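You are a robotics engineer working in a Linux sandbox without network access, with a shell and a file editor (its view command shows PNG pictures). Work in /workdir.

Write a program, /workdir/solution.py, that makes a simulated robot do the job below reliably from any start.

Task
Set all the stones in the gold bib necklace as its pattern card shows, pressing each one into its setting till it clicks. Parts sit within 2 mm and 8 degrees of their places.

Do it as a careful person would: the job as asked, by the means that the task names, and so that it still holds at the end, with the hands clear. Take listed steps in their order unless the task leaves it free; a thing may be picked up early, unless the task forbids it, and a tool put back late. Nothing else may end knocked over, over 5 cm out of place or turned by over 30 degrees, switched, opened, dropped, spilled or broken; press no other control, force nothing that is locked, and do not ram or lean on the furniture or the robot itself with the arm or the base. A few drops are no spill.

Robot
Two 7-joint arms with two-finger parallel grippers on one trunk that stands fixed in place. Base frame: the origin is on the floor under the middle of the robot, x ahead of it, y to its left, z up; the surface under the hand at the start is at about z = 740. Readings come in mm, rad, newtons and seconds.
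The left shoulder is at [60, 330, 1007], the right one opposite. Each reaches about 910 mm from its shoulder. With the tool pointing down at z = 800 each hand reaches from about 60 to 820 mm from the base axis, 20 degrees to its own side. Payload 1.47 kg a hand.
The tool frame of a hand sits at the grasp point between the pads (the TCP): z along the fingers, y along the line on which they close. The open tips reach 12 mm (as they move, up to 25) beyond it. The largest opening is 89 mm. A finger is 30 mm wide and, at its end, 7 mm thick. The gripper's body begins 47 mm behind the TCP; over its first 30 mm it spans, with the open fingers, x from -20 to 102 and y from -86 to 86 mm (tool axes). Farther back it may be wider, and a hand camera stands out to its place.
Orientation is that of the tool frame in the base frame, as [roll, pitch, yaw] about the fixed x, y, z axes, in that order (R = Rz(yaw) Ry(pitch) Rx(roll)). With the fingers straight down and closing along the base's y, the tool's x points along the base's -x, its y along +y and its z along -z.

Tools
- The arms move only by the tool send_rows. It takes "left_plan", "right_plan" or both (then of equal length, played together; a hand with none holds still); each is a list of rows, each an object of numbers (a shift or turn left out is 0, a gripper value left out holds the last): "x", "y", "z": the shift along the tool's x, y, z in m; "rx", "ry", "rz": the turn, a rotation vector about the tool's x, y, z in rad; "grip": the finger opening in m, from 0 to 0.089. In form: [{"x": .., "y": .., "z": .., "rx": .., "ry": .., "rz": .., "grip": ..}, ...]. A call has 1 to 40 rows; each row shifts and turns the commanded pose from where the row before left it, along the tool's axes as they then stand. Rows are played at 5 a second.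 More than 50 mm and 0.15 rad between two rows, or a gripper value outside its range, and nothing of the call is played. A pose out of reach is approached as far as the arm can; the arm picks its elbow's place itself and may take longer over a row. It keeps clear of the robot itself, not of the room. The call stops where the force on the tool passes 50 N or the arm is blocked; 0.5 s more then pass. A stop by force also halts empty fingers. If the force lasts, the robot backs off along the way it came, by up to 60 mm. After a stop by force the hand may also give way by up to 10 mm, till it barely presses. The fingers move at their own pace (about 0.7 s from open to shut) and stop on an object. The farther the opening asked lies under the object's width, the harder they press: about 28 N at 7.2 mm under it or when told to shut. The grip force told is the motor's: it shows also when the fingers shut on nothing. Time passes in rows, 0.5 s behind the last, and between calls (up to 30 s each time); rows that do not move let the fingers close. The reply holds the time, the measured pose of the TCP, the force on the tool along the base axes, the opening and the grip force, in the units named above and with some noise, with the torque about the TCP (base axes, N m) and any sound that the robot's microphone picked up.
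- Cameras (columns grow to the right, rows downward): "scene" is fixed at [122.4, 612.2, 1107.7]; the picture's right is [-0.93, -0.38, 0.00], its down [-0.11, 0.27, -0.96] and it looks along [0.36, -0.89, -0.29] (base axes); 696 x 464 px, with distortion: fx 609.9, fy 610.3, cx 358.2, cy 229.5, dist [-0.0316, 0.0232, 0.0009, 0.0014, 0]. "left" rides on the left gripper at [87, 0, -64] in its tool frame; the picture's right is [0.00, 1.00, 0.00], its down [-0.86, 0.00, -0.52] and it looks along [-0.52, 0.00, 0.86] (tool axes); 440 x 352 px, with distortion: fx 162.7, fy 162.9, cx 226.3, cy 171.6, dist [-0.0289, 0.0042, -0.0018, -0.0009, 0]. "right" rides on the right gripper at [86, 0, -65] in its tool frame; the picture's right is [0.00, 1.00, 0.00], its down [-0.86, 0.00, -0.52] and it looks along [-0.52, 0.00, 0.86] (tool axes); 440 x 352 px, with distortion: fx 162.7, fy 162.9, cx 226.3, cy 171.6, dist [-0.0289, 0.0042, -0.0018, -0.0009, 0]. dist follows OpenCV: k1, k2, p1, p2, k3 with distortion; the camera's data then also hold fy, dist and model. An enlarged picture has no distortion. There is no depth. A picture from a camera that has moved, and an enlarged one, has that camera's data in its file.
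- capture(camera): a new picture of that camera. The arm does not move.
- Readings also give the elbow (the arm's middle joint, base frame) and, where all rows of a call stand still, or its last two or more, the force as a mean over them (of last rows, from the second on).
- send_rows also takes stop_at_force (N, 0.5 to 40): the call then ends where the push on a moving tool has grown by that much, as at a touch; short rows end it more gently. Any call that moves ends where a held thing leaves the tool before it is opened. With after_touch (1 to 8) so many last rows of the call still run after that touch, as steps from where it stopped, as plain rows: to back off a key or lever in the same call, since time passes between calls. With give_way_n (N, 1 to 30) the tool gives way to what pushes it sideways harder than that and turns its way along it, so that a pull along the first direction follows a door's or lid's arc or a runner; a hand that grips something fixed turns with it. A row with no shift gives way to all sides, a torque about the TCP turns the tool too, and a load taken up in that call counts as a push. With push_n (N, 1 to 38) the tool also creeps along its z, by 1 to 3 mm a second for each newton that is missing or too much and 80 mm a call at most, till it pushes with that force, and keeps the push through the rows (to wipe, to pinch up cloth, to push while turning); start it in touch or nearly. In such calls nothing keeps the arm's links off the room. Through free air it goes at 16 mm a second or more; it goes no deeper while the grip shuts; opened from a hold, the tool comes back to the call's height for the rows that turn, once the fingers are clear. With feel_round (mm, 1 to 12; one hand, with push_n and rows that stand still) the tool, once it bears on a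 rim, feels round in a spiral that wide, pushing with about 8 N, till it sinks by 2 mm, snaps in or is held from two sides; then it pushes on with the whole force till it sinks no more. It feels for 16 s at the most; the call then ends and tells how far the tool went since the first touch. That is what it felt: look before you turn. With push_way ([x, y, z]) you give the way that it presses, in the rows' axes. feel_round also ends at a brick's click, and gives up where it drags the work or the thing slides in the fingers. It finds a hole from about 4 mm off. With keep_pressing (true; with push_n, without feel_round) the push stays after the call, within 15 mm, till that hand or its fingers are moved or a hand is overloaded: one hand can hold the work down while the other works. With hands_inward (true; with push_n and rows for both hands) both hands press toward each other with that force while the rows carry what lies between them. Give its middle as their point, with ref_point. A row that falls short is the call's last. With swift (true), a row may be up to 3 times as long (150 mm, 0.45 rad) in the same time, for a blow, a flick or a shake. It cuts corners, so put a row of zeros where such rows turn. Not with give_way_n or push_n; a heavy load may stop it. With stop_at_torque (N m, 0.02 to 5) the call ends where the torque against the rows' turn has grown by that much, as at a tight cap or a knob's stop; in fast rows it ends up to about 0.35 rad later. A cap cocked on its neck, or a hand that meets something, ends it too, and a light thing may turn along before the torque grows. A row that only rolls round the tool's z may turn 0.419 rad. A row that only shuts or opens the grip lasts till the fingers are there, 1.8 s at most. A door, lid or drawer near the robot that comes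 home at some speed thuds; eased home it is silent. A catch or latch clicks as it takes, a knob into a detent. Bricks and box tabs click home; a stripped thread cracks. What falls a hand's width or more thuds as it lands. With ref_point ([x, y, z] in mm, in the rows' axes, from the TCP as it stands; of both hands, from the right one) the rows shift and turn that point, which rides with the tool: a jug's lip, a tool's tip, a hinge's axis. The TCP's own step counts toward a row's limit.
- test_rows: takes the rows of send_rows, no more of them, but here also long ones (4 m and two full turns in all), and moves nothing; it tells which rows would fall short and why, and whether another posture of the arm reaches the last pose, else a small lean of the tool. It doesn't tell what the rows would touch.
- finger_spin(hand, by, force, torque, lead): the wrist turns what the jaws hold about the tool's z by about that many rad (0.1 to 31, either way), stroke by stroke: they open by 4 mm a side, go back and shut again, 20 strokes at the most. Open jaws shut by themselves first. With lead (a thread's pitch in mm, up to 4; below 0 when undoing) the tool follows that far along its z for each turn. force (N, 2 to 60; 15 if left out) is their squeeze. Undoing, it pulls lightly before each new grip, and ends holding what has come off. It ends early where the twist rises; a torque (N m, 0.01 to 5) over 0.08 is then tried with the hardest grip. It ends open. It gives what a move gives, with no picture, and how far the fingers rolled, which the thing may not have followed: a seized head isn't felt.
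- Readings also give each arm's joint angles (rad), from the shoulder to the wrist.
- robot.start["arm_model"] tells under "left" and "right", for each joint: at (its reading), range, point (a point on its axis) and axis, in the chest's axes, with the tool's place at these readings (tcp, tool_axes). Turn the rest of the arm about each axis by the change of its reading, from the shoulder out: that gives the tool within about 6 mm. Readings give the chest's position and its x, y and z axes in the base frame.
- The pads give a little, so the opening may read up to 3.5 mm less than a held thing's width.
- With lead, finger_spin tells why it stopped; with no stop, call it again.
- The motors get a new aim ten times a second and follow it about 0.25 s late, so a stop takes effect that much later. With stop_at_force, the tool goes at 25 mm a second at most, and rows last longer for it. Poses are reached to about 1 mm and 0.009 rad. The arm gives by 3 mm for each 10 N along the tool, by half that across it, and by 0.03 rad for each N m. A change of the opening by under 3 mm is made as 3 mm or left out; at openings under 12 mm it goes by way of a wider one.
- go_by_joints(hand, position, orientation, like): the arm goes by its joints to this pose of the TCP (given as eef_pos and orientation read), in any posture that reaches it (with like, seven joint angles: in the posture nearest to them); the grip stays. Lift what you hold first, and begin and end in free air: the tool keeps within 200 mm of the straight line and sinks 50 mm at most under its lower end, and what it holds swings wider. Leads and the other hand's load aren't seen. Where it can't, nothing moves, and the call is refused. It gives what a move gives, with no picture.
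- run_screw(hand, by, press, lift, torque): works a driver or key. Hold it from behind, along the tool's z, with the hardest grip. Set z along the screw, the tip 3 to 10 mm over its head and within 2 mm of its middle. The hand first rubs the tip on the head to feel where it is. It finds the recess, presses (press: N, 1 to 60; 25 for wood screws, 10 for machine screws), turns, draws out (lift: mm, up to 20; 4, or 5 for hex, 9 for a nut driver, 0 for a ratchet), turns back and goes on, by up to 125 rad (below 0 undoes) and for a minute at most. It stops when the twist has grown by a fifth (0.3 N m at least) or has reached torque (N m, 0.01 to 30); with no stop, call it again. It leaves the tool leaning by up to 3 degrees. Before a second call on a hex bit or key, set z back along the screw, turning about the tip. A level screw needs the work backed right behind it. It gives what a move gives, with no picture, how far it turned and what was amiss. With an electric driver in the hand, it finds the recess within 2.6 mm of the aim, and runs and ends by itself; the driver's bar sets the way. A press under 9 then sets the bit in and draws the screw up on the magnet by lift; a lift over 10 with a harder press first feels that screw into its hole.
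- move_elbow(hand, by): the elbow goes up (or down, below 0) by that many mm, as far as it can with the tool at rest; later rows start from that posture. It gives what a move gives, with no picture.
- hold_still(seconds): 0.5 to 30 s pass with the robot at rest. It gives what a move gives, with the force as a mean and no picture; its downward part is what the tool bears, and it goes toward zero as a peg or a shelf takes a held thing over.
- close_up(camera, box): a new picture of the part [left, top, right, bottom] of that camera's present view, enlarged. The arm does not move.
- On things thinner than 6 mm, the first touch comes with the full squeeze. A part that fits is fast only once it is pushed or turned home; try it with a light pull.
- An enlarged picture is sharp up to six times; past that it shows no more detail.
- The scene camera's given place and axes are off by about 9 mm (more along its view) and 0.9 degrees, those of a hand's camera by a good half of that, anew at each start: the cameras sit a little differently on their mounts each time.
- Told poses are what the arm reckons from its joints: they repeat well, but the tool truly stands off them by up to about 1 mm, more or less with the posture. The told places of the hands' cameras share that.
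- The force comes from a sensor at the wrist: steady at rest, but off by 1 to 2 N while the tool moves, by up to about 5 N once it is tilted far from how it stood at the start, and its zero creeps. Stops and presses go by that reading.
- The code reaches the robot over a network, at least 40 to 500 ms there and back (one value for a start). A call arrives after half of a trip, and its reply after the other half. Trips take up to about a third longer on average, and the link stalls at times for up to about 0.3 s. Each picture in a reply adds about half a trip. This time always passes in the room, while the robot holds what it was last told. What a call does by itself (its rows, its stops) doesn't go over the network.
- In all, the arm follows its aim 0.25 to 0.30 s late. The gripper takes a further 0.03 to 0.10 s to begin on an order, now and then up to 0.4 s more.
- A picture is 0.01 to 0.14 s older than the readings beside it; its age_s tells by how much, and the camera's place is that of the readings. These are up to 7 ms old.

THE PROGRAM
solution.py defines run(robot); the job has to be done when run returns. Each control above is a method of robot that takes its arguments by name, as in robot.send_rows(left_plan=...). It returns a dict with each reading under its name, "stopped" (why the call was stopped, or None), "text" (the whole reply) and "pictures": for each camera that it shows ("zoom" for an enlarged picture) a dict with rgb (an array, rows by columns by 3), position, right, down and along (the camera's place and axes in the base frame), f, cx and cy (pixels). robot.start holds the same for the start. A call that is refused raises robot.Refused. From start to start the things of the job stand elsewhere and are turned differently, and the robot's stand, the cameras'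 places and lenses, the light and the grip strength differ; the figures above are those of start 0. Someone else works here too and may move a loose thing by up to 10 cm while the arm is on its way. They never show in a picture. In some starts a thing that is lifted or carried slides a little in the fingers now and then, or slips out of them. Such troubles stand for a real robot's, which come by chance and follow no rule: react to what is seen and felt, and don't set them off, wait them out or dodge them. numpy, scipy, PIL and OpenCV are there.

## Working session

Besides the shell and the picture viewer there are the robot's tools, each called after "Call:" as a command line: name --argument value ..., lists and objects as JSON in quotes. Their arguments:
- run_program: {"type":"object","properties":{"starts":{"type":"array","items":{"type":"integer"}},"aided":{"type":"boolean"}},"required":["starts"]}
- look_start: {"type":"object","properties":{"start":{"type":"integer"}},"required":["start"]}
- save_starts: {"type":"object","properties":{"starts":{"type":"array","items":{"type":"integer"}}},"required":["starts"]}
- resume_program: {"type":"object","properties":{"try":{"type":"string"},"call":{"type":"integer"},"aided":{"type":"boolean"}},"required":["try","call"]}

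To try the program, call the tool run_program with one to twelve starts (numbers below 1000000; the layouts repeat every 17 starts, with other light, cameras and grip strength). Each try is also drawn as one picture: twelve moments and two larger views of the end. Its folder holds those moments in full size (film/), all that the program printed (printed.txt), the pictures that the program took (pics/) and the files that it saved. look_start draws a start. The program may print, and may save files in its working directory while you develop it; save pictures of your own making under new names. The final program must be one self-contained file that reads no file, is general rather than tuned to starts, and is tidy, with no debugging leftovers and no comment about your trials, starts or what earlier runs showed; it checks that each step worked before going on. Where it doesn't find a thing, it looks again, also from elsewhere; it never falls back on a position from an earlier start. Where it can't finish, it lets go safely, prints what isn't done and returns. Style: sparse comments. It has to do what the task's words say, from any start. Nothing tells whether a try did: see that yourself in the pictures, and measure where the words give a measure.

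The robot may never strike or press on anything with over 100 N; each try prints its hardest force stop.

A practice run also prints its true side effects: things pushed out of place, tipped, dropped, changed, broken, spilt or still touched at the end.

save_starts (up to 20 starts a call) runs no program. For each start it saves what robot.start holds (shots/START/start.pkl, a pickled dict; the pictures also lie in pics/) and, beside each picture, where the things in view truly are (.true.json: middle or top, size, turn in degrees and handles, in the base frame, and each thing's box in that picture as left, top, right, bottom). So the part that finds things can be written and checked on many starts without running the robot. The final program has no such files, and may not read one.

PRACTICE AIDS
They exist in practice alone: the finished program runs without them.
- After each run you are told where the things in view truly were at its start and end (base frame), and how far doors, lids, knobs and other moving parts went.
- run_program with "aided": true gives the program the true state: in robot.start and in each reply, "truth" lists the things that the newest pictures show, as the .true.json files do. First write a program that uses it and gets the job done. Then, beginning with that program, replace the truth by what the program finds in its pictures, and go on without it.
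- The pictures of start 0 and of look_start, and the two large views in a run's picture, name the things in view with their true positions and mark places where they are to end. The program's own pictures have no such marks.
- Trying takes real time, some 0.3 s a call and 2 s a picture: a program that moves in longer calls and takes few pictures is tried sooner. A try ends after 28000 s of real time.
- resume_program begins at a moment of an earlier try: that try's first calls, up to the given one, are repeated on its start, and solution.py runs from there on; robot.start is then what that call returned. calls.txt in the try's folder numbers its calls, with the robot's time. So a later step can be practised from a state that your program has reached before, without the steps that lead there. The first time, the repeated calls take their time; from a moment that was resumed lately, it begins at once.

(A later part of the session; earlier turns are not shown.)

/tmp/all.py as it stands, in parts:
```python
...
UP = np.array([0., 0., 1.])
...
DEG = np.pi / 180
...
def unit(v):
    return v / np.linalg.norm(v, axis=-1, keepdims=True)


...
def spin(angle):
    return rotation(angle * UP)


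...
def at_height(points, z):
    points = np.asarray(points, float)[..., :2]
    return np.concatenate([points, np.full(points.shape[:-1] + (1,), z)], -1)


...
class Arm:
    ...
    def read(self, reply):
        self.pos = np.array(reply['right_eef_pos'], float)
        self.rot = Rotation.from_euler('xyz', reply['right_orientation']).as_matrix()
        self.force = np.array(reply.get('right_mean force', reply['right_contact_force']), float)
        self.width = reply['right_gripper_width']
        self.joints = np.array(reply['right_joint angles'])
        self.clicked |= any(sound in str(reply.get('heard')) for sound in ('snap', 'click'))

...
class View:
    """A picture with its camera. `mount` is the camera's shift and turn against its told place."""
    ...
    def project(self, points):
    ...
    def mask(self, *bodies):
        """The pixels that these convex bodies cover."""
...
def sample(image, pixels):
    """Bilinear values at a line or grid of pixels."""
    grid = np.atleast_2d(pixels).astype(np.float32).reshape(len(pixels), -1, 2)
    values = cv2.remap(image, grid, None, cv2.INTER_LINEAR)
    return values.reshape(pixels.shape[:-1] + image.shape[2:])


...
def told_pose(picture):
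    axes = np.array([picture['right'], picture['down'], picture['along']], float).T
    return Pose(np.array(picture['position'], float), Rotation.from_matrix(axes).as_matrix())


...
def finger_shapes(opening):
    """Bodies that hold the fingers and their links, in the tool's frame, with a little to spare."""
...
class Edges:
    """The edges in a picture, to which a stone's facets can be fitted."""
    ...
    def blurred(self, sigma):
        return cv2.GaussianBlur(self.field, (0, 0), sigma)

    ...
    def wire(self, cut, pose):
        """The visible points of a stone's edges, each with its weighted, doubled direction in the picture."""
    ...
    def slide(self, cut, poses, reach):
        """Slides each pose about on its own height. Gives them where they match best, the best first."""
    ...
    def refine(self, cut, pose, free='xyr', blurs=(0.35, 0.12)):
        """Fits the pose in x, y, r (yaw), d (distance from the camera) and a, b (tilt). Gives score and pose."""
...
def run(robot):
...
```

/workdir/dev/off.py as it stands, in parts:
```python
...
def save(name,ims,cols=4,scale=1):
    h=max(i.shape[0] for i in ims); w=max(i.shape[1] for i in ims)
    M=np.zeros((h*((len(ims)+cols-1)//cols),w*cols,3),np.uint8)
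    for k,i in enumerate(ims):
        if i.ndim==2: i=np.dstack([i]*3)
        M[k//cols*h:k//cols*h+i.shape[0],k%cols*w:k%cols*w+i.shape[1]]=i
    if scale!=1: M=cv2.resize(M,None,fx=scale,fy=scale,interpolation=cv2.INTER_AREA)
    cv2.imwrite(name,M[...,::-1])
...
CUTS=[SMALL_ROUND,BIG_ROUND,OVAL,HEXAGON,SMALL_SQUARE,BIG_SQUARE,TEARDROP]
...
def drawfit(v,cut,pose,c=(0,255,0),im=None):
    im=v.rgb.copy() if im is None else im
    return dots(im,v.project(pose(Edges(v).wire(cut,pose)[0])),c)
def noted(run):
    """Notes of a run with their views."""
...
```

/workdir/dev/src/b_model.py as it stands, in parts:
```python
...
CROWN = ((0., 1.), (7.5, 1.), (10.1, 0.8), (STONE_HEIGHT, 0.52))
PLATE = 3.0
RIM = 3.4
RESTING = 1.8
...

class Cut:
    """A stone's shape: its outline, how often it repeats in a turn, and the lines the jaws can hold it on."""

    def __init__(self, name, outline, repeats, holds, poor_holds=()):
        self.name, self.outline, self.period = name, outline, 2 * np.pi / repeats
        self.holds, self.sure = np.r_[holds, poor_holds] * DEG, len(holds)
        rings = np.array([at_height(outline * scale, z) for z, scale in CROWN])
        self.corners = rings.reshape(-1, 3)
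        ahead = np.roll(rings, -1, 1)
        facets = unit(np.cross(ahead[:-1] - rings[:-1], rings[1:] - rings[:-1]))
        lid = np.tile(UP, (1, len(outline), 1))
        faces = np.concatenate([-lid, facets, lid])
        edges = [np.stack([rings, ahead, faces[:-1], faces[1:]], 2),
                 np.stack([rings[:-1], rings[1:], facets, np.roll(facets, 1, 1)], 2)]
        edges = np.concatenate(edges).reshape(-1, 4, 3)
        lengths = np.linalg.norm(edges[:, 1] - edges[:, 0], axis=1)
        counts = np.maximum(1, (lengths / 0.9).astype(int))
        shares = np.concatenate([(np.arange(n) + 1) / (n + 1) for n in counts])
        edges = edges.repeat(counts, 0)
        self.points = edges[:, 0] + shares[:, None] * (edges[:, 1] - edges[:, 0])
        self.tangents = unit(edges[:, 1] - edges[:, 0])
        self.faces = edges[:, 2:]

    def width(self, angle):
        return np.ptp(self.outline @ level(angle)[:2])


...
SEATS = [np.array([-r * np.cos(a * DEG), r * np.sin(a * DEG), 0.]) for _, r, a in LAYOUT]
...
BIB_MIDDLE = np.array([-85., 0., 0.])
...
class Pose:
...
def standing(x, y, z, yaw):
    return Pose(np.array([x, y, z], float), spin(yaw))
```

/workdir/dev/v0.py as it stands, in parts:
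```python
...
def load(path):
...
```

View /tmp/a.png

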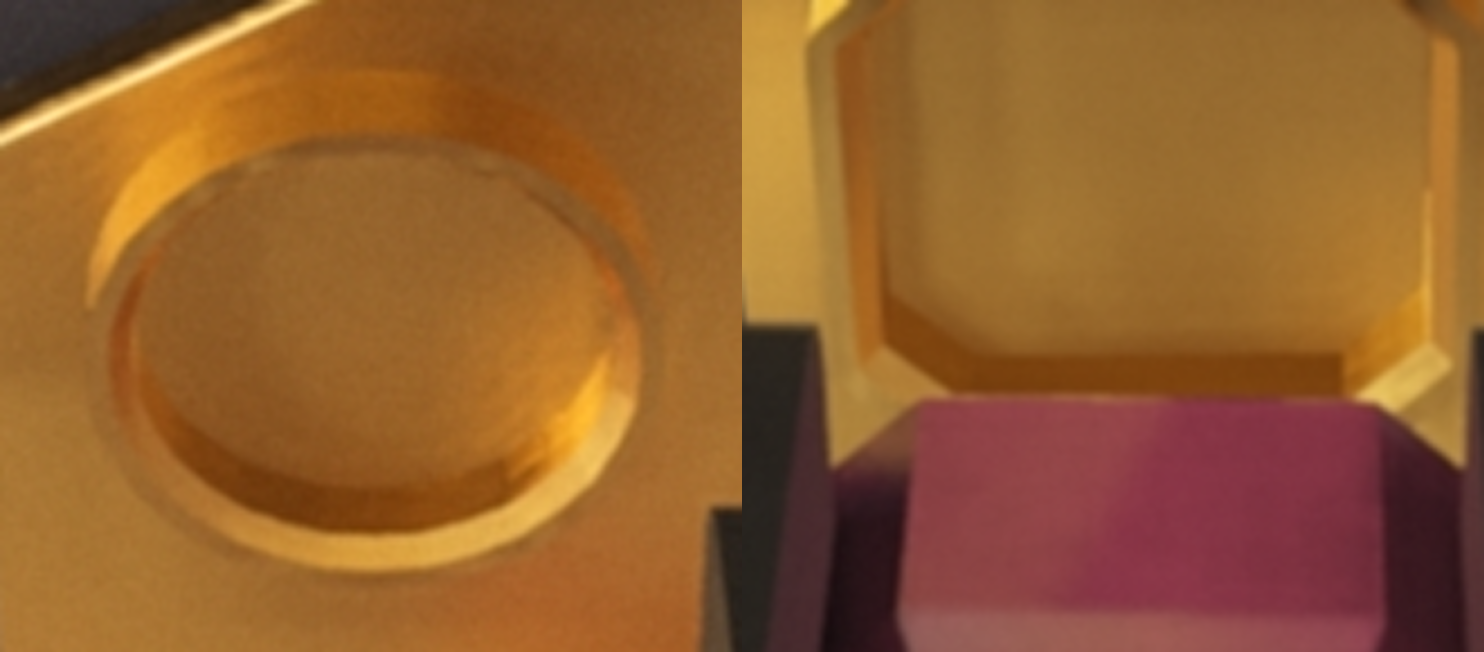

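```bash
cd /workdir; cat >> dev/off.py <<'EOF'
def placings(run):
    """In-hand views with the bib pose then believed, the seat, the tracking view and what followed."""
    L,V=noted(run); N=pickle.load(open(run+'/notes.pkl','rb')); V={v.call:v for v in V}; out=[]; idx=None; done=[]
    for k,n in enumerate(N):
        a=n['a']
        if a[0]=='calibrated': bib=standing(*a[1],a[2]); mount=a[3]; offset=a[5]
        if a[0]=='inspect': idx=a[1]
        if a[0]=='pressed' and a[2]: done.append(a[1])
        if a[0]=='track':
            before=bib; agree=a[3]; tc=n['call']
            if a[3]>100:
                yaw=bib.yaw+a[2]; bib=Pose(bib(BIB_MIDDLE)+a[1]-spin(yaw)@BIB_MIDDLE,spin(yaw))
        if a[0]=='in hand':
            v=V[n['call']]; v.bib=bib; v.before=before; v.agree=agree; v.index=idx; v.done=list(done); v.mount=mount; v.run=run[-11:]
            p=L[tc][2]['pictures']['zoom']; told=told_pose(p); told.pos-=offset
            v.track=View(p,told,mount); v.track.free=1-v.track.mask(*(v.tool(part) for part in finger_shapes(v.width)))
            nx=[m for m in N[k:] if m['a'][0]=='lowered']; v.lowered=nx[0]['a'] if nx else None
            nx=[m for m in N[k:] if m['a'][0]=='inspect']; v.after=V[nx[0]['call']] if nx else None
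            if agree>60 and v.a[1]>0.3: out.append(v)
    return out
EOF
cat > /tmp/g.py <<'EOF'
exec(open('/workdir/dev/off.py').read())
P=[]
for r in sorted(glob.glob('/workdir/runs/01[01]_*')): P+=placings(r)
print(len(P))
class Rec: pass
def plain(o):
    if isinstance(o,Pose): return ('P',o.pos,o.rot)
    if isinstance(o,Cut): return ('C',o.name)
    if isinstance(o,View): return ('V',{k:plain(x) for k,x in o.__dict__.items()})
    return o
pickle.dump([plain(v) for v in P],open('/workdir/dev/placings.pkl','wb'))
EOF
python3 /tmp/g.py; cat >> dev/off.py <<'EOF'
def unplain(o):
    if isinstance(o,tuple) and o and isinstance(o[0],str):
        if o[0]=='P': return Pose(*o[1:])
        if o[0]=='C': return [c for c in CUTS if c.name==o[1]][0]
        if o[0]=='V':
            v=View.__new__(View); v.__dict__.update({k:unplain(x) for k,x in o[1].items()}); return v
    return o
def plain(o):
    if isinstance(o,Pose): return ('P',o.pos,o.rot)
    if isinstance(o,Cut): return ('C',o.name)
    if isinstance(o,View): return ('V',{k:plain(x) for k,x in o.__dict__.items()})
    return o
def loadviews(f): return [unplain(o) for o in pickle.load(open(f,'rb'))]
EOF
python3 - <<'EOF'
import re
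p='/workdir/dev/src/b_model.py'; s=open(p).read()
a=s.index('class Cut:'); b=s.index('    def width(self')
s=s[:a]+'''def grown(outline, by):
    normals = unit(np.roll(outline, -1, 0) - outline)[:, ::-1] * [1, -1]
    before = np.roll(normals, 1, 0)
    return outline + by * (normals + before) / (1 + (normals * before).sum(1, keepdims=True))


class Solid:
    """Points on the edges of a surface through a series of rings, each with the two faces that meet there."""

    def __init__(self, rings, closed):
        rings = np.array(rings)
        self.corners = rings.reshape(-1, 3)
        ahead = np.roll(rings, -1, 1)
        facets = unit(np.cross(ahead[:-1] - rings[:-1], rings[1:] - rings[:-1]))
        lid = np.tile(UP, (1, rings.shape[1], 1))
        faces = np.concatenate([-lid, facets, lid] if closed else [facets[:1], facets, facets[-1:]])
        edges = [np.stack([rings, ahead, faces[:-1], faces[1:]], 2)]
        if closed:
            edges.append(np.stack([rings[:-1], rings[1:], facets, np.roll(facets, 1, 1)], 2))
        edges = np.concatenate(edges).reshape(-1, 4, 3)
        lengths = np.linalg.norm(edges[:, 1] - edges[:, 0], axis=1)
        counts = np.maximum(1, (lengths / 0.9).astype(int))
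        shares = np.concatenate([(np.arange(n) + 1) / (n + 1) for n in counts])
        edges = edges.repeat(counts, 0)
        self.points = edges[:, 0] + shares[:, None] * (edges[:, 1] - edges[:, 0])
        self.tangents = unit(edges[:, 1] - edges[:, 0])
        self.faces = edges[:, 2:]


class Cut(Solid):
    """A stone's shape: its outline, how often it repeats in a turn, and the lines the jaws can hold it on."""

    def __init__(self, name, outline, repeats, holds, poor_holds=()):
        super().__init__([at_height(outline * scale, z) for z, scale in CROWN], closed=True)
        self.name, self.outline, self.period = name, outline, 2 * np.pi / repeats
        self.holds, self.sure = np.r_[holds, poor_holds] * DEG, len(holds)
        self.setting = Solid([at_height(grown(outline, by), z) for z, by in BEZEL], closed=False)

'''+s[b:]
s=s.replace("PLATE = 3.0\n","BEZEL = ((0., 1.8), (3.4, 1.8), (3.4, 1.2), (2.4, 0.3), (0.3, 0.3))\nPLATE = 3.0\n")
open(p,'w').write(s)
EOF
cat > /tmp/s.py <<'EOF'
exec(open('/workdir/dev/off.py').read())
P=loadviews('/workdir/dev/placings.pkl')
ims=[]
for v in [v for v in P if v.run.endswith('41')][:12]:
    seat=v.bib@Pose(SEATS[v.index],np.eye(3))
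    ims.append(drawfit(v,v.cut.setting,seat)[:170,70:370])
save('/tmp/a.png',[cv2.resize(i,None,fx=1.7,fy=1.7) for i in ims],3)
EOF
python3 /tmp/s.py
```

```text
101
```

View /tmp/a.png

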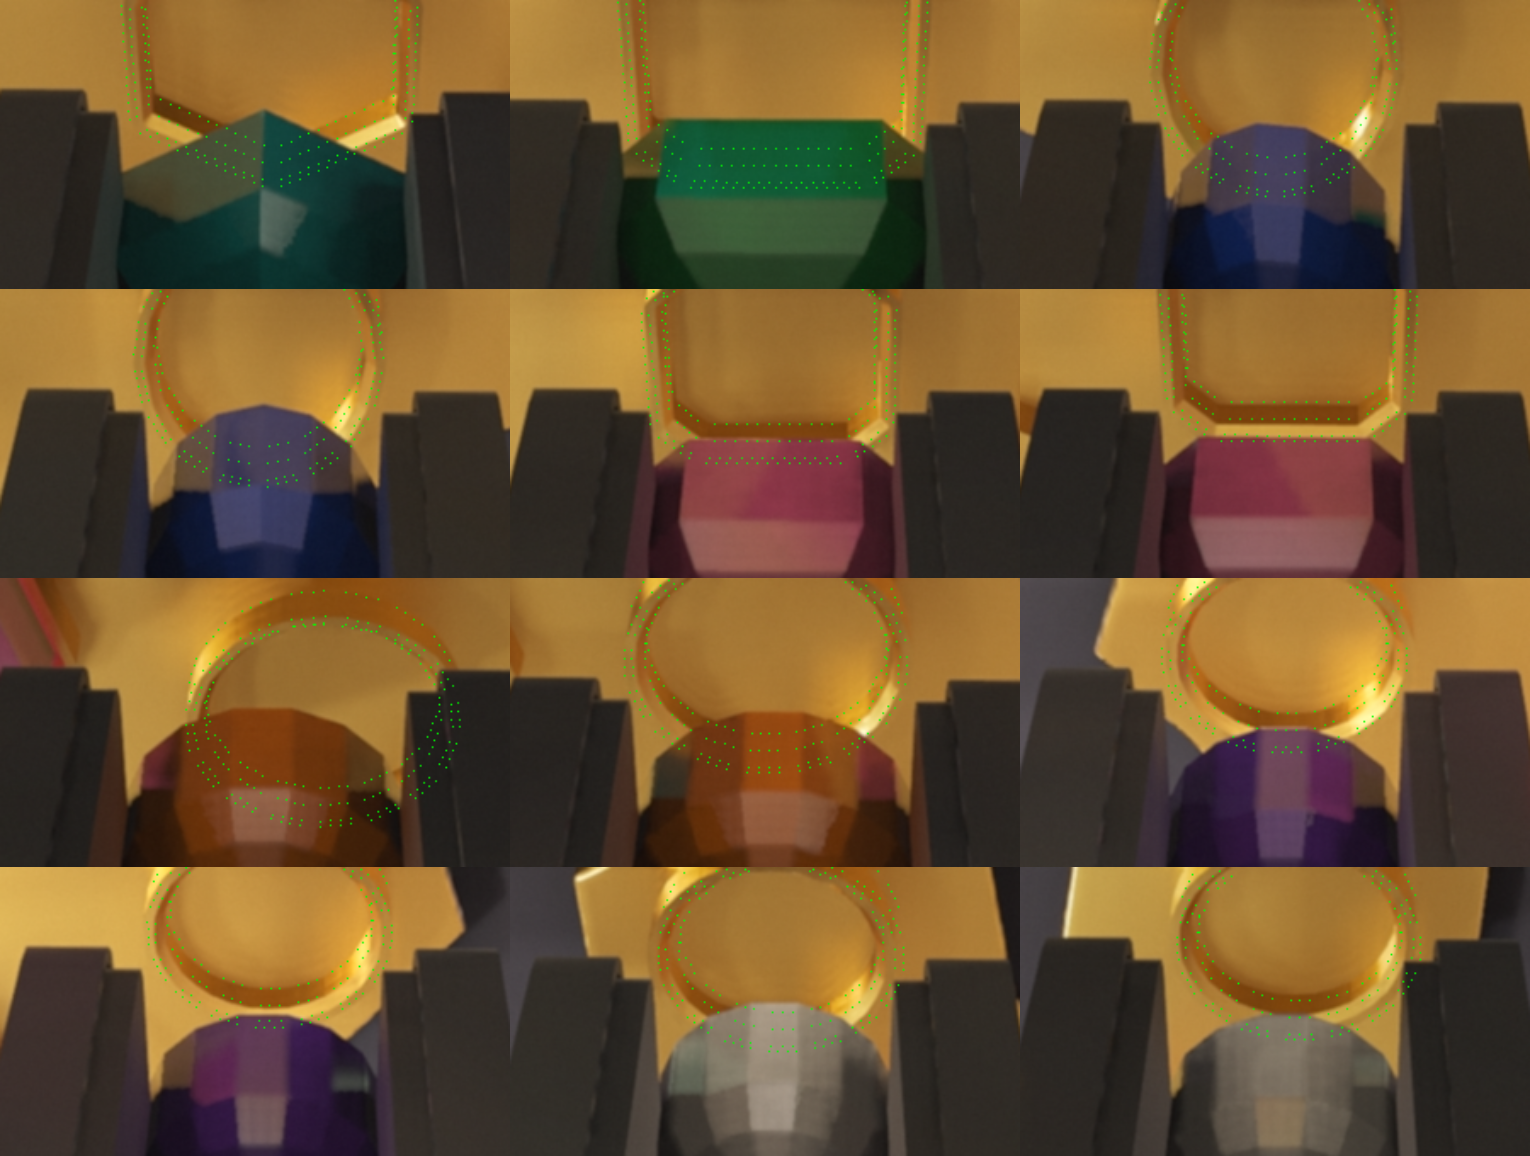

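```bash
cd /workdir; cat > /tmp/s.py <<'EOF'
exec(open('/workdir/dev/off.py').read())
P=loadviews('/workdir/dev/placings.pkl')
S=[v for v in P if v.index in (5,6,9,10,11,12,0)][::2]
for v in S:
    v.free=v.free&(1-v.mask(v.fit(v.cut.corners*1.06)))
    v.E=Edges(v); v.seat=v.bib@Pose(SEATS[v.index],np.eye(3))
def model(cut,p): 
    c,b,a,rim,h,fl=p
    return Solid([at_height(grown(cut.outline,by),z) for z,by in ((0,c),(rim,c),(rim,b),(h,a),(fl,a))],False)
p=np.array([1.8,1.2,0.3,3.4,2.4,0.3])
for it in range(3):
    for v in S:
        m=model(v.cut,p); v.sc,v.seat=v.E.refine(m,v.seat,'xy',(0.3,0.1)); v.F=v.E.blurred(0.7)
    print(p,np.mean([v.sc for v in S]))
    def cost(q):
        M={c:model(c,q[:6]) for c in {v.cut for v in S}}; t=0
        for v in S:
            pose=Pose(v.seat.pos+[q[6],0,0],v.seat.rot)
            pts,way=v.E.wire(M[v.cut],pose); t+=(sample(v.F,v.project(pose(pts)))*way).sum()
        return -t/len(S)
    q=np.r_[p,0]
    r=optimize.minimize(cost,q,method='Nelder-Mead',options=dict(initial_simplex=np.vstack([q,q+0.2*np.eye(7)]),maxfev=500,xatol=0.01,fatol=1e-4)); p=r.x[:6]; print(r.x,r.fun)
ims=[drawfit(v,model(v.cut,p),v.seat)[:150,110:340] for v in S[:12]]
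save('/tmp/a.png',[cv2.resize(i,None,fx=1.7,fy=1.7) for i in ims],4)
EOF
time python3 /tmp/s.py
```

```text
[1.8 1.2 0.3 3.4 2.4 0.3] 0.35756915606230205
[1.903 1.071 0.337 3.564 2.57  0.104 0.029] -0.358402592570951
[1.903 1.071 0.337 3.564 2.57  0.104] 0.41368147288682067
[1.923 1.057 0.35  3.617 2.564 0.095 0.012] -0.3612761918656613
[1.923 1.057 0.35  3.617 2.564 0.095] 0.4138679210106745
[ 1.921  1.056  0.35   3.616  2.565  0.099 -0.001] -0.3615265002394537
real	0m8.937s
user	0m8.571s
sys	0m0.420s
```

View /tmp/a.png

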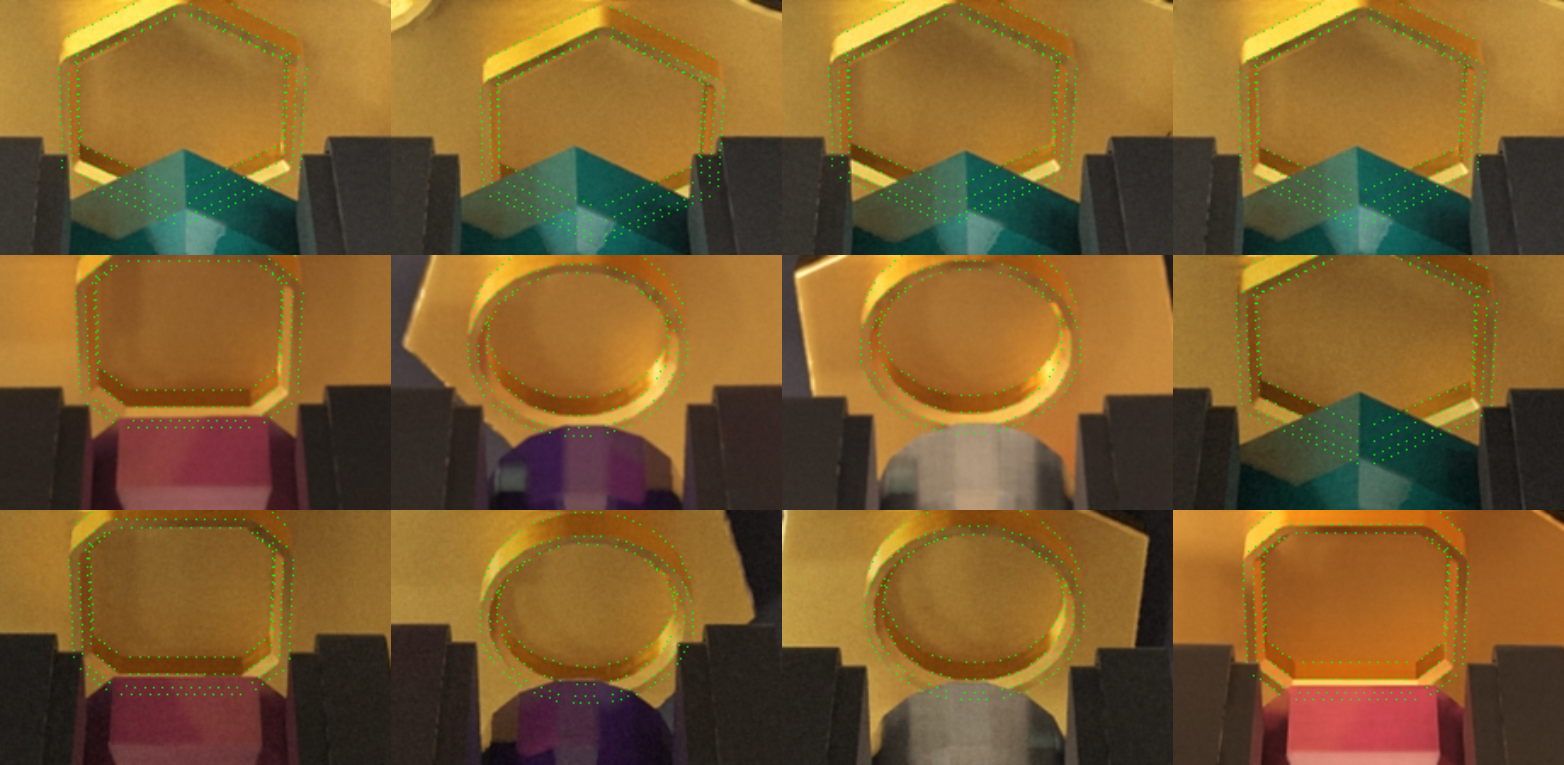

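```bash
cd /workdir; sed -i 's/^BEZEL = .*/BEZEL = ((0., 1.92), (3.6, 1.92), (3.6, 1.05), (2.57, 0.35), (0.1, 0.35))/' dev/src/b_model.py; cat > /tmp/s.py <<'EOF'
exec(open('/workdir/dev/off.py').read())
P=loadviews('/workdir/dev/placings.pkl')
rows=[]
for v in P:
    if not v.lowered[2]: continue
    v.free=v.free&(1-v.mask(v.fit(v.cut.corners*1.06)))
    E=Edges(v); seat=v.bib@Pose(SEATS[v.index],np.eye(3))
    c=E.slide(v.cut.setting,[seat],4)
    sc,fit=E.refine(v.cut.setting,c[0] if c else seat,'xy',(0.3,0.1))
    d=(fit.pos-seat.pos)[:2]; land=v.lowered[1][:2]-d
    rows.append((v.index,v.run,v.agree,sc,*d,*land,np.linalg.norm(land),v.lowered[1][2]))
rows.sort(key=lambda r:(r[0]))
for r in rows: print('%2d %s %3d sc %.2f d %5.2f %5.2f land %5.2f %5.2f |%.2f| z %5.2f'%r, '<<<' if r[-1]>0.5 else '')
EOF
time python3 /tmp/s.py
```

```text
Traceback (most recent call last):
  File "/tmp/s.py", line 5, in <module>
    if not v.lowered[2]: continue
           ~~~~~~~~~^^^
ValueError: The truth value of an array with more than one element is ambiguous. Use a.any() or a.all()

real	0m1.128s
user	0m1.095s
sys	0m0.215s
```

```bash
cd /workdir; sed -i "s/if not v.lowered\[2\]: continue/if v.run.startswith('010') or not v.lowered[2]: continue/" /tmp/s.py; time python3 /tmp/s.py
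```

```text
 0 011_start32 230 sc 0.45 d  0.14 -0.20 land -0.24  0.77 |0.81| z -0.60 
 0 011_start34 227 sc 0.38 d  0.20 -0.38 land  0.19  0.22 |0.29| z -0.10 
 0 011_start37 228 sc 0.39 d -0.17 -0.19 land  0.37 -0.33 |0.50| z -0.40 
 0 011_start41 199 sc 0.34 d  0.25 -0.23 land  0.14  0.23 |0.27| z -0.10 
 0 011_start45 202 sc 0.32 d -0.05 -0.33 land -0.14  0.43 |0.45| z -0.10 
 0 011_start46 209 sc 0.33 d  0.17 -0.15 land  0.17  0.11 |0.20| z -0.50 
 0 011_start47 230 sc 0.36 d  0.11  0.05 land -0.41  0.17 |0.45| z -0.60 
 0 011_start50 209 sc 0.32 d  0.47  0.53 land -0.49 -0.10 |0.50| z  0.30 
 1 011_start32 228 sc 0.32 d  0.04 -0.19 land  0.31 -0.14 |0.34| z -0.80 
 1 011_start34 228 sc 0.34 d  0.22 -0.55 land -0.24  0.44 |0.51| z -0.40 
 1 011_start37 233 sc 0.34 d  0.00 -0.22 land -0.09  0.26 |0.27| z -0.40 
 1 011_start41 220 sc 0.26 d  0.17 -0.23 land -0.19  0.17 |0.25| z -0.40 
 1 011_start45 221 sc 0.27 d -0.03 -0.27 land -0.18  0.32 |0.36| z -0.60 
 1 011_start46 220 sc 0.29 d -0.13 -0.25 land  0.68  0.35 |0.77| z -0.50 
 1 011_start47 166 sc 0.42 d -0.13 -0.19 land  0.77 -0.02 |0.77| z -0.70 
 1 011_start50 220 sc 0.27 d -0.13 -0.34 land -0.10 -0.70 |0.71| z -0.50 
 2 011_start32 238 sc 0.32 d  0.05 -0.35 land  0.71  0.57 |0.91| z  1.20 <<<
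 2 011_start34 240 sc 0.30 d  0.16 -0.30 land -0.20  1.07 |1.08| z -1.10 
 2 011_start37 245 sc 0.34 d  0.07 -0.33 land -0.43 -0.11 |0.44| z -0.30 
 2 011_start41 224 sc 0.28 d  0.10 -0.32 land  0.36  0.73 |0.82| z -1.10 
 2 011_start45 242 sc 0.31 d  0.02 -0.36 land -0.05  0.34 |0.34| z  0.80 <<<
 2 011_start46 238 sc 0.30 d -0.22 -0.34 land  0.16  0.39 |0.42| z -0.50 
 2 011_start47 240 sc 0.27 d -0.04 -0.26 land -0.41  0.08 |0.42| z -0.10 
 2 011_start50 213 sc 0.25 d -0.02 -0.72 land -0.60  0.91 |1.09| z  1.30 <<<
 3 011_start32 220 sc 0.27 d -0.14 -0.10 land -0.11 -0.05 |0.12| z -0.50 
 3 011_start34 223 sc 0.29 d  0.18 -0.03 land -0.54 -0.14 |0.56| z -0.80 
 3 011_start37 229 sc 0.37 d -0.01  0.09 land -0.03 -0.35 |0.35| z -0.60 
 3 011_start41 200 sc 0.29 d -0.09 -0.13 land  0.22 -0.70 |0.74| z -0.70 
 3 011_start45 220 sc 0.28 d  0.12 -0.12 land -0.30  0.25 |0.40| z -0.40 
 3 011_start46 223 sc 0.28 d -0.18 -0.17 land  0.11  0.64 |0.65| z -0.20 
 3 011_start47 220 sc 0.30 d  0.06  0.08 land -0.27  0.03 |0.27| z -0.50 
 3 011_start50 214 sc 0.23 d -0.04 -0.14 land  0.25  0.23 |0.34| z -0.10 
 4 011_start32 269 sc 0.34 d  0.39 -0.38 land -0.30  0.65 |0.71| z -0.60 
 4 011_start37 291 sc 0.36 d  0.05 -0.14 land -0.39  0.19 |0.44| z -0.80 
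 4 011_start41 142 sc 0.38 d  0.15 -0.57 land  0.23  0.75 |0.79| z -0.41 
 5 011_start32 165 sc 0.43 d -0.09 -0.35 land  0.07  0.27 |0.28| z -0.20 
 5 011_start34 157 sc 0.43 d -0.11 -0.28 land -0.08  0.56 |0.57| z -0.50 
 5 011_start37 161 sc 0.48 d -0.40 -0.40 land  1.08  0.14 |1.09| z -0.00 
 5 011_start41 154 sc 0.32 d  0.06 -0.38 land  0.06 -0.12 |0.14| z -0.50 
 5 011_start45 156 sc 0.37 d -0.73 -0.54 land  0.64  0.07 |0.64| z -0.30 
 5 011_start46 154 sc 0.40 d -0.48 -0.33 land  0.57  0.05 |0.57| z  0.80 <<<
 5 011_start47 160 sc 0.47 d -0.82 -0.51 land  1.61  0.82 |1.80| z  1.80 <<<
 6 011_start32 153 sc 0.35 d -0.06  0.15 land -0.34 -0.23 |0.42| z -0.50 
 6 011_start34 152 sc 0.46 d -0.55 -0.44 land  0.73  0.18 |0.75| z  0.90 <<<
 6 011_start37 151 sc 0.29 d -0.99  0.57 land  0.79 -1.11 |1.36| z  1.80 <<<
 6 011_start41 150 sc 0.35 d  1.89  0.13 land -1.37  0.09 |1.37| z  0.00 
 6 011_start45 141 sc 0.30 d -1.37  0.50 land  1.47 -0.10 |1.48| z  1.90 <<<
 6 011_start47 146 sc 0.45 d -1.08  0.25 land  1.83 -0.36 |1.87| z  1.50 <<<
 6 011_start50 146 sc 0.37 d -0.71  0.04 land  0.18 -0.35 |0.39| z -0.20 
 7 011_start32 191 sc 0.40 d -0.02 -0.30 land  0.42  0.02 |0.42| z -0.30 
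 7 011_start34 195 sc 0.31 d  0.07 -0.45 land  0.70  0.16 |0.71| z  0.80 <<<
 7 011_start37 192 sc 0.44 d -0.09 -0.27 land  0.08  0.59 |0.59| z -0.40 
 7 011_start41 181 sc 0.29 d -0.06 -0.29 land  0.33  0.56 |0.65| z -0.60 
 7 011_start45 184 sc 0.38 d -0.17 -0.38 land  0.10  0.37 |0.38| z  0.10 
 8 011_start32 188 sc 0.42 d  0.20 -0.07 land  0.11  0.63 |0.64| z -0.30 
 8 011_start34 185 sc 0.44 d -0.07 -0.19 land -0.25 -0.24 |0.35| z -0.70 
 8 011_start37 187 sc 0.43 d -0.05  0.03 land  0.05  0.47 |0.47| z -0.60 
 8 011_start41 183 sc 0.36 d  0.18 -0.19 land -0.29 -0.04 |0.29| z -0.50 
 8 011_start45 179 sc 0.34 d -0.15  0.02 land -0.01 -0.43 |0.44| z -0.70 
 8 011_start47 191 sc 0.45 d -0.07  0.02 land -0.46  0.46 |0.65| z -0.80 
 8 011_start50 179 sc 0.31 d -0.04 -0.15 land  0.34  0.32 |0.47| z -0.10 
 9 011_start32 183 sc 0.45 d -0.00 -0.52 land  0.18  0.48 |0.51| z -0.10 
 9 011_start34 178 sc 0.43 d -0.13 -0.41 land  0.67 -0.29 |0.73| z -0.40 
 9 011_start37 184 sc 0.48 d -0.08 -0.51 land -0.20  0.10 |0.22| z -0.50 
 9 011_start41 168 sc 0.39 d  0.07 -0.50 land  0.47  0.94 |1.05| z -0.70 
 9 011_start45 187 sc 0.44 d -0.37 -0.67 land  0.21  0.89 |0.92| z  0.81 <<<
10 011_start32 169 sc 0.43 d -0.12  0.12 land  0.37  0.15 |0.40| z -0.60 
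10 011_start34 169 sc 0.42 d -0.44  0.24 land  0.20 -0.54 |0.58| z  1.50 <<<
10 011_start37 219 sc 0.49 d -0.10  0.13 land -0.09  0.14 |0.17| z -0.50 
10 011_start41 169 sc 0.41 d -0.09  0.18 land -0.12 -0.18 |0.21| z -0.50 
10 011_start45 189 sc 0.45 d -0.26  0.17 land  0.73  0.12 |0.74| z  1.50 <<<
10 011_start46 195 sc 0.37 d  0.03  0.00 land -0.18  0.19 |0.26| z -0.60 
10 011_start50 206 sc 0.35 d -0.30  0.02 land  0.50  0.19 |0.53| z  0.81 <<<
11 011_start32 106 sc 0.43 d -1.18 -0.61 land  1.66  1.02 |1.94| z  1.60 <<<
11 011_start32 106 sc 0.41 d -0.79 -0.31 land -0.12  0.16 |0.20| z -0.39 
11 011_start34  98 sc 0.38 d -1.11  0.04 land  1.32  0.50 |1.41| z  1.49 <<<
11 011_start37 105 sc 0.41 d -1.63 -0.47 land  1.92  0.26 |1.94| z  1.60 <<<
11 011_start41  91 sc 0.38 d -0.50  0.59 land  0.18 -0.42 |0.45| z  0.80 <<<
11 011_start45 103 sc 0.46 d -2.06 -0.80 land  2.41  1.48 |2.82| z  1.80 <<<
11 011_start47 155 sc 0.47 d -0.80 -0.31 land  0.49 -0.32 |0.59| z -0.50 
11 011_start50  95 sc 0.29 d -0.39  0.25 land  0.73 -0.07 |0.73| z -0.39 
12 011_start34  91 sc 0.46 d  0.08 -0.34 land  0.47 -0.19 |0.51| z -0.80 
12 011_start37 160 sc 0.50 d -0.12  0.30 land -0.52 -0.58 |0.78| z -0.50 
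12 011_start41  80 sc 0.42 d  0.63  0.38 land -0.71  0.50 |0.87| z -0.20 
12 011_start45 130 sc 0.43 d -0.32  0.08 land  0.28 -0.46 |0.54| z -0.20 
12 011_start46 148 sc 0.42 d  0.13  0.05 land -0.09  0.39 |0.40| z -0.90 
12 011_start50  89 sc 0.43 d -0.42  0.73 land  0.51 -0.45 |0.69| z -0.20 
real	0m4.039s
user	0m3.991s
sys	0m0.239s
```

```bash
cd /workdir; cat > /tmp/s.py <<'EOF'
exec(open('/workdir/dev/off.py').read())
np.set_printoptions(precision=1,sign=' ',floatmode='fixed')
R=[]
for run in ('011_start37','011_start41','011_start32','011_start34'):
    L=pickle.load(open(f'/workdir/runs/{run}/log.pkl','rb')); N=pickle.load(open(f'/workdir/runs/{run}/notes.pkl','rb'))
    for k,n in enumerate(N):
        if n['a'][0]=='lowered' and n['a'][2]:
            c=n['call']; aim=np.array(L[c][2]['right_eef_pos'])-n['a'][1]
            c0=[m['call'] for m in N[:k] if m['a'][0]=='in hand'][-1]
            s=''
            for i in range(c0+1,c+1):
                o=L[i][2]; rows=L[i][1]['right_plan']; rot=Rotation.from_euler('xyz',o['right_orientation']).as_matrix()
                cmd=rot@np.array([[r['x'],r['y'],r['z']] for r in rows]).sum(0)*1000
                if c0+1<i<c: s+=f' c{cmd[:2]}'
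                s+=f'->{(np.array(o["right_eef_pos"])-aim)[:2]}'
            print(s)
EOF
python3 /tmp/s.py
```

```text
->[ 0.2 -0.0]->[ 0.2 -0.5]
->[-0.1  0.3]->[-0.1  0.0]
->[-0.3 -0.2]->[-0.4 -0.4]
->[-0.5 -0.1] c[ 0.4  0.0]->[-0.4 -0.1]->[-0.0 -0.3]
->[-0.7  0.7] c[ 0.6 -0.5]->[ 0.4  0.5] c[-0.3 -0.4]->[ 0.6 -0.5] c[-0.4  0.4]->[-0.4 -0.5]->[-0.3  0.1]
->[ 0.1  0.2]->[ 0.7 -0.3]
->[-0.4 -0.7] c[ 0.3  0.6]->[-0.3 -0.7] c[ 0.2  0.6]->[ 0.5  0.5] c[-0.4 -0.4]->[-0.4 -0.6]->[-0.2 -0.5]
->[-0.3 -0.9] c[ 0.2  0.7]->[-0.4 -0.1]->[-0.0  0.3]
->[ 0.3 -0.6] c[-0.2  0.5]->[ 0.4 -0.6] c[-0.3  0.5]->[ 0.1  0.3]->[ 0.0  0.5]
->[ 0.9 -0.4] c[-0.7  0.3]->[-0.3 -0.3]->[-0.3 -0.4]
->[ 0.0 -0.9] c[-0.0  0.7]->[-0.5 -0.0] c[ 0.4  0.0]->[ 0.6  0.3] c[-0.5 -0.2]->[-0.4 -0.0]->[-0.2  0.3]
->[ 0.1 -1.2] c[-0.1  1.0]->[-0.2 -0.0]->[ 0.3 -0.2]
->[-0.7 -1.3] c[ 0.6  1.0]->[ 1.1 -0.2] c[-0.8  0.1]->[-0.0 -0.4]->[-0.6 -0.3]
->[-0.0  0.3]->[ 0.4  0.0]
->[ 0.7  0.1] c[-0.5 -0.1]->[-0.4 -0.2] c[ 0.3  0.1]->[ 0.5  0.2] c[-0.4 -0.2]->[-0.1 -0.2]->[-0.0 -0.1]
->[ 0.8 -0.5] c[-0.6  0.4]->[-0.1 -0.9] c[ 0.1  0.7]->[-0.4  0.2] c[ 0.4 -0.2]->[ 0.4  0.3]->[ 0.5  0.4]
->[ 0.3 -0.6] c[-0.3  0.5]->[ 0.2  0.7] c[-0.2 -0.5]->[ 0.2  0.5] c[-0.2 -0.4]->[ 0.4 -0.8]->[ 0.1 -0.8]
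->[-0.5 -0.4] c[ 0.4  0.3]->[-0.1 -0.4]->[ 0.1 -0.5]
->[ 0.6 -0.5] c[-0.5  0.4]->[ 0.4 -0.4] c[-0.3  0.3]->[-1.2  0.2] c[ 0.9 -0.2]->[ 0.0  0.4]->[ 0.5  0.2]
->[ 0.4 -0.4] c[-0.3  0.3]->[ 0.3 -0.5] c[-0.2  0.4]->[ 0.1  0.8] c[-0.1 -0.6]->[ 0.1  0.7]->[ 0.3  0.3]
->[ 1.2  0.1] c[-1.0 -0.1]->[-0.4 -0.3] c[ 0.3  0.3]->[ 0.8  0.1] c[-0.6 -0.1]->[-0.2 -0.3]->[-0.1 -0.2]
->[ 1.3 -0.4] c[-1.1  0.3]->[-0.1  0.3]->[ 0.5  0.4]
->[ 1.7  0.0] c[-1.3 -0.0]->[ 0.7 -0.6] c[-0.6  0.5]->[ 0.3  0.6] c[-0.2 -0.5]->[-0.8  0.1]->[-0.2  0.0]
->[ 1.7  0.6] c[-1.3 -0.5]->[ 0.8 -0.8] c[-0.6  0.7]->[ 0.1  0.3]->[-0.3  0.2]
->[ 2.0  0.3] c[-1.6 -0.2]->[ 0.5 -0.0] c[-0.4  0.0]->[ 0.7  0.1] c[-0.6 -0.1]->[-0.6  0.8]->[-0.1  0.9]
->[ 1.8  1.1] c[-1.4 -0.9]->[-0.0 -0.5] c[ 0.0  0.4]->[-0.0 -0.3]->[ 0.4  0.2]
->[ 0.6 -0.4] c[-0.5  0.3]->[-0.2  0.7] c[ 0.2 -0.5]->[ 0.3 -0.8] c[-0.2  0.7]->[-0.3  1.2]->[-0.1  0.6]
->[-0.5 -0.1] c[ 0.4  0.1]->[ 0.6 -0.4] c[-0.4  0.3]->[-0.2  0.8] c[ 0.2 -0.6]->[ 0.1 -0.6]->[ 0.4 -0.3]
->[-0.4 -0.3] c[ 0.4  0.2]->[ 0.3  0.5] c[-0.2 -0.4]->[-0.5 -0.3] c[ 0.4  0.2]->[ 1.3  0.0]->[ 0.8  0.2]
->[-0.1 -0.1]->[-0.2 -0.1]
->[-0.0  0.4]->[ 0.1  0.3]
->[-0.4 -0.8] c[ 0.3  0.6]->[ 0.3  0.1]->[-0.0 -0.1]
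->[-0.2 -0.6] c[ 0.2  0.5]->[ 0.4  0.2] c[-0.3 -0.2]->[ 0.2  0.1]->[-0.4 -0.1]
->[ 0.1 -0.6] c[-0.1  0.5]->[ 0.6  0.5] c[-0.5 -0.4]->[-0.6 -0.1] c[ 0.5  0.1]->[ 0.5 -0.4]->[ 0.4 -0.3]
->[ 0.3  0.6] c[-0.2 -0.4]->[-0.5 -0.3] c[ 0.4  0.3]->[-0.4 -0.2] c[ 0.3  0.2]->[ 0.2  0.8]->[ 0.3  0.6]
->[ 0.4  0.4] c[-0.3 -0.3]->[ 0.3  0.3]->[ 0.2 -0.0]
->[ 0.0  0.2]->[ 0.2  0.3]
->[ 0.3  0.2]->[ 0.5  0.4]
->[-0.4  0.5] c[ 0.3 -0.4]->[ 0.7 -0.0] c[-0.6  0.0]->[-0.5 -0.3] c[ 0.4  0.3]->[-0.0 -0.1]->[-0.9 -0.1]
->[-1.1 -0.3] c[ 0.9  0.2]->[ 0.3 -0.4] c[-0.2  0.3]->[ 0.3 -0.3]->[ 0.4 -0.2]
->[-1.1 -0.4] c[ 0.9  0.3]->[-0.2 -0.7] c[ 0.2  0.6]->[ 0.6  0.7] c[-0.5 -0.6]->[-0.3 -0.2]->[-0.0 -0.1]
->[-0.4 -0.2] c[ 0.3  0.2]->[ 0.8 -0.3] c[-0.6  0.3]->[-0.5 -0.3] c[ 0.4  0.3]->[-0.2  0.9]->[-0.0  0.8]
->[-0.5 -0.6] c[ 0.4  0.5]->[ 0.7 -0.6] c[-0.6  0.5]->[ 0.5  0.4] c[-0.4 -0.3]->[-0.6  0.5]->[-0.4 -0.2]
->[ 0.2 -0.7] c[-0.2  0.6]->[ 0.4  0.4] c[-0.3 -0.3]->[ 0.4  0.2]->[-0.2  0.3]
->[ 0.9 -0.3] c[-0.7  0.2]->[-0.0 -0.3]->[ 0.2 -0.3]
->[ 0.7 -0.2] c[-0.5  0.2]->[ 0.7 -0.5] c[-0.5  0.4]->[-0.7  0.6] c[ 0.6 -0.5]->[ 0.7 -0.5]->[ 0.8 -0.3]
->[ 1.8 -0.1] c[-1.4  0.1]->[ 0.2 -0.1]->[-0.3 -0.4]
->[ 1.5 -0.7] c[-1.2  0.6]->[ 0.1  0.6] c[-0.1 -0.5]->[ 0.3  0.5] c[-0.3 -0.4]->[ 0.3  0.5]->[ 0.5 -0.7]
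->[ 2.1  0.6] c[-1.7 -0.5]->[-0.0  0.5] c[ 0.0 -0.4]->[ 1.0 -0.4] c[-0.8  0.3]->[-0.1 -0.2]->[-0.2 -0.3]
->[ 2.3  0.7] c[-1.8 -0.6]->[-0.2  0.2]->[ 0.2  0.5]
->[-0.2  0.6] c[ 0.2 -0.5]->[-0.1 -0.3]->[ 0.6 -0.5]
```

```bash
cd /workdir; grep -h -c "" runs/011_*/notes.txt | tr '\n' ' '; grep "STOP\|thud" runs/01[01]_*/notes.txt | cut -c1-190 | grep -v start47 | head -50; cat runs/011_start50/printed.txt | head -20; ls runs/011_start50
```

```text
229 220 227 247 288 519 376 365 runs/011_start32/notes.txt:[384 552s] HEARD thud
runs/011_start32/notes.txt:[488 682s] HEARD thud
runs/011_start32/notes.txt:[498 691s] HEARD thud, thud
runs/011_start34/notes.txt:[179 284s] HEARD thud
runs/011_start37/notes.txt:[176 313s] HEARD thud
runs/011_start41/notes.txt:[180 312s] HEARD thud
runs/011_start45/notes.txt:[182 355s] HEARD thud
runs/011_start45/notes.txt:[233 495s] STOP send_rows stopped in row 7 (right hand): the held thing left the tool; the commanded pose is now the measured one
runs/011_start46/notes.txt:[182 337s] HEARD thud
runs/011_start46/notes.txt:[317 575s] HEARD thud
runs/011_start46/notes.txt:[328 608s] HEARD thud, thud, thud
runs/011_start46/notes.txt:[594 1138s] HEARD thud, thud, thud, thud
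runs/011_start46/notes.txt:[888 1772s] HEARD thud
runs/011_start50/notes.txt:[184 292s] HEARD thud
runs/011_start50/notes.txt:[234 408s] HEARD thud
Not set: the teardrop stone at [-155.    0.] on the bib
Not set: the small square stone at [-57.  59.] on the bib
Not set: the big round stone at [-75.  32.] on the bib
Not set: the small round stone at [-91.  71.] on the bib
calls 1255 clock 2111.8 elbow y -371.9 -151.1 cpu 1024
calls.txt
film
film.png
log.pkl
notes.pkl
notes.txt
pics
printed.txt
solution.py
```

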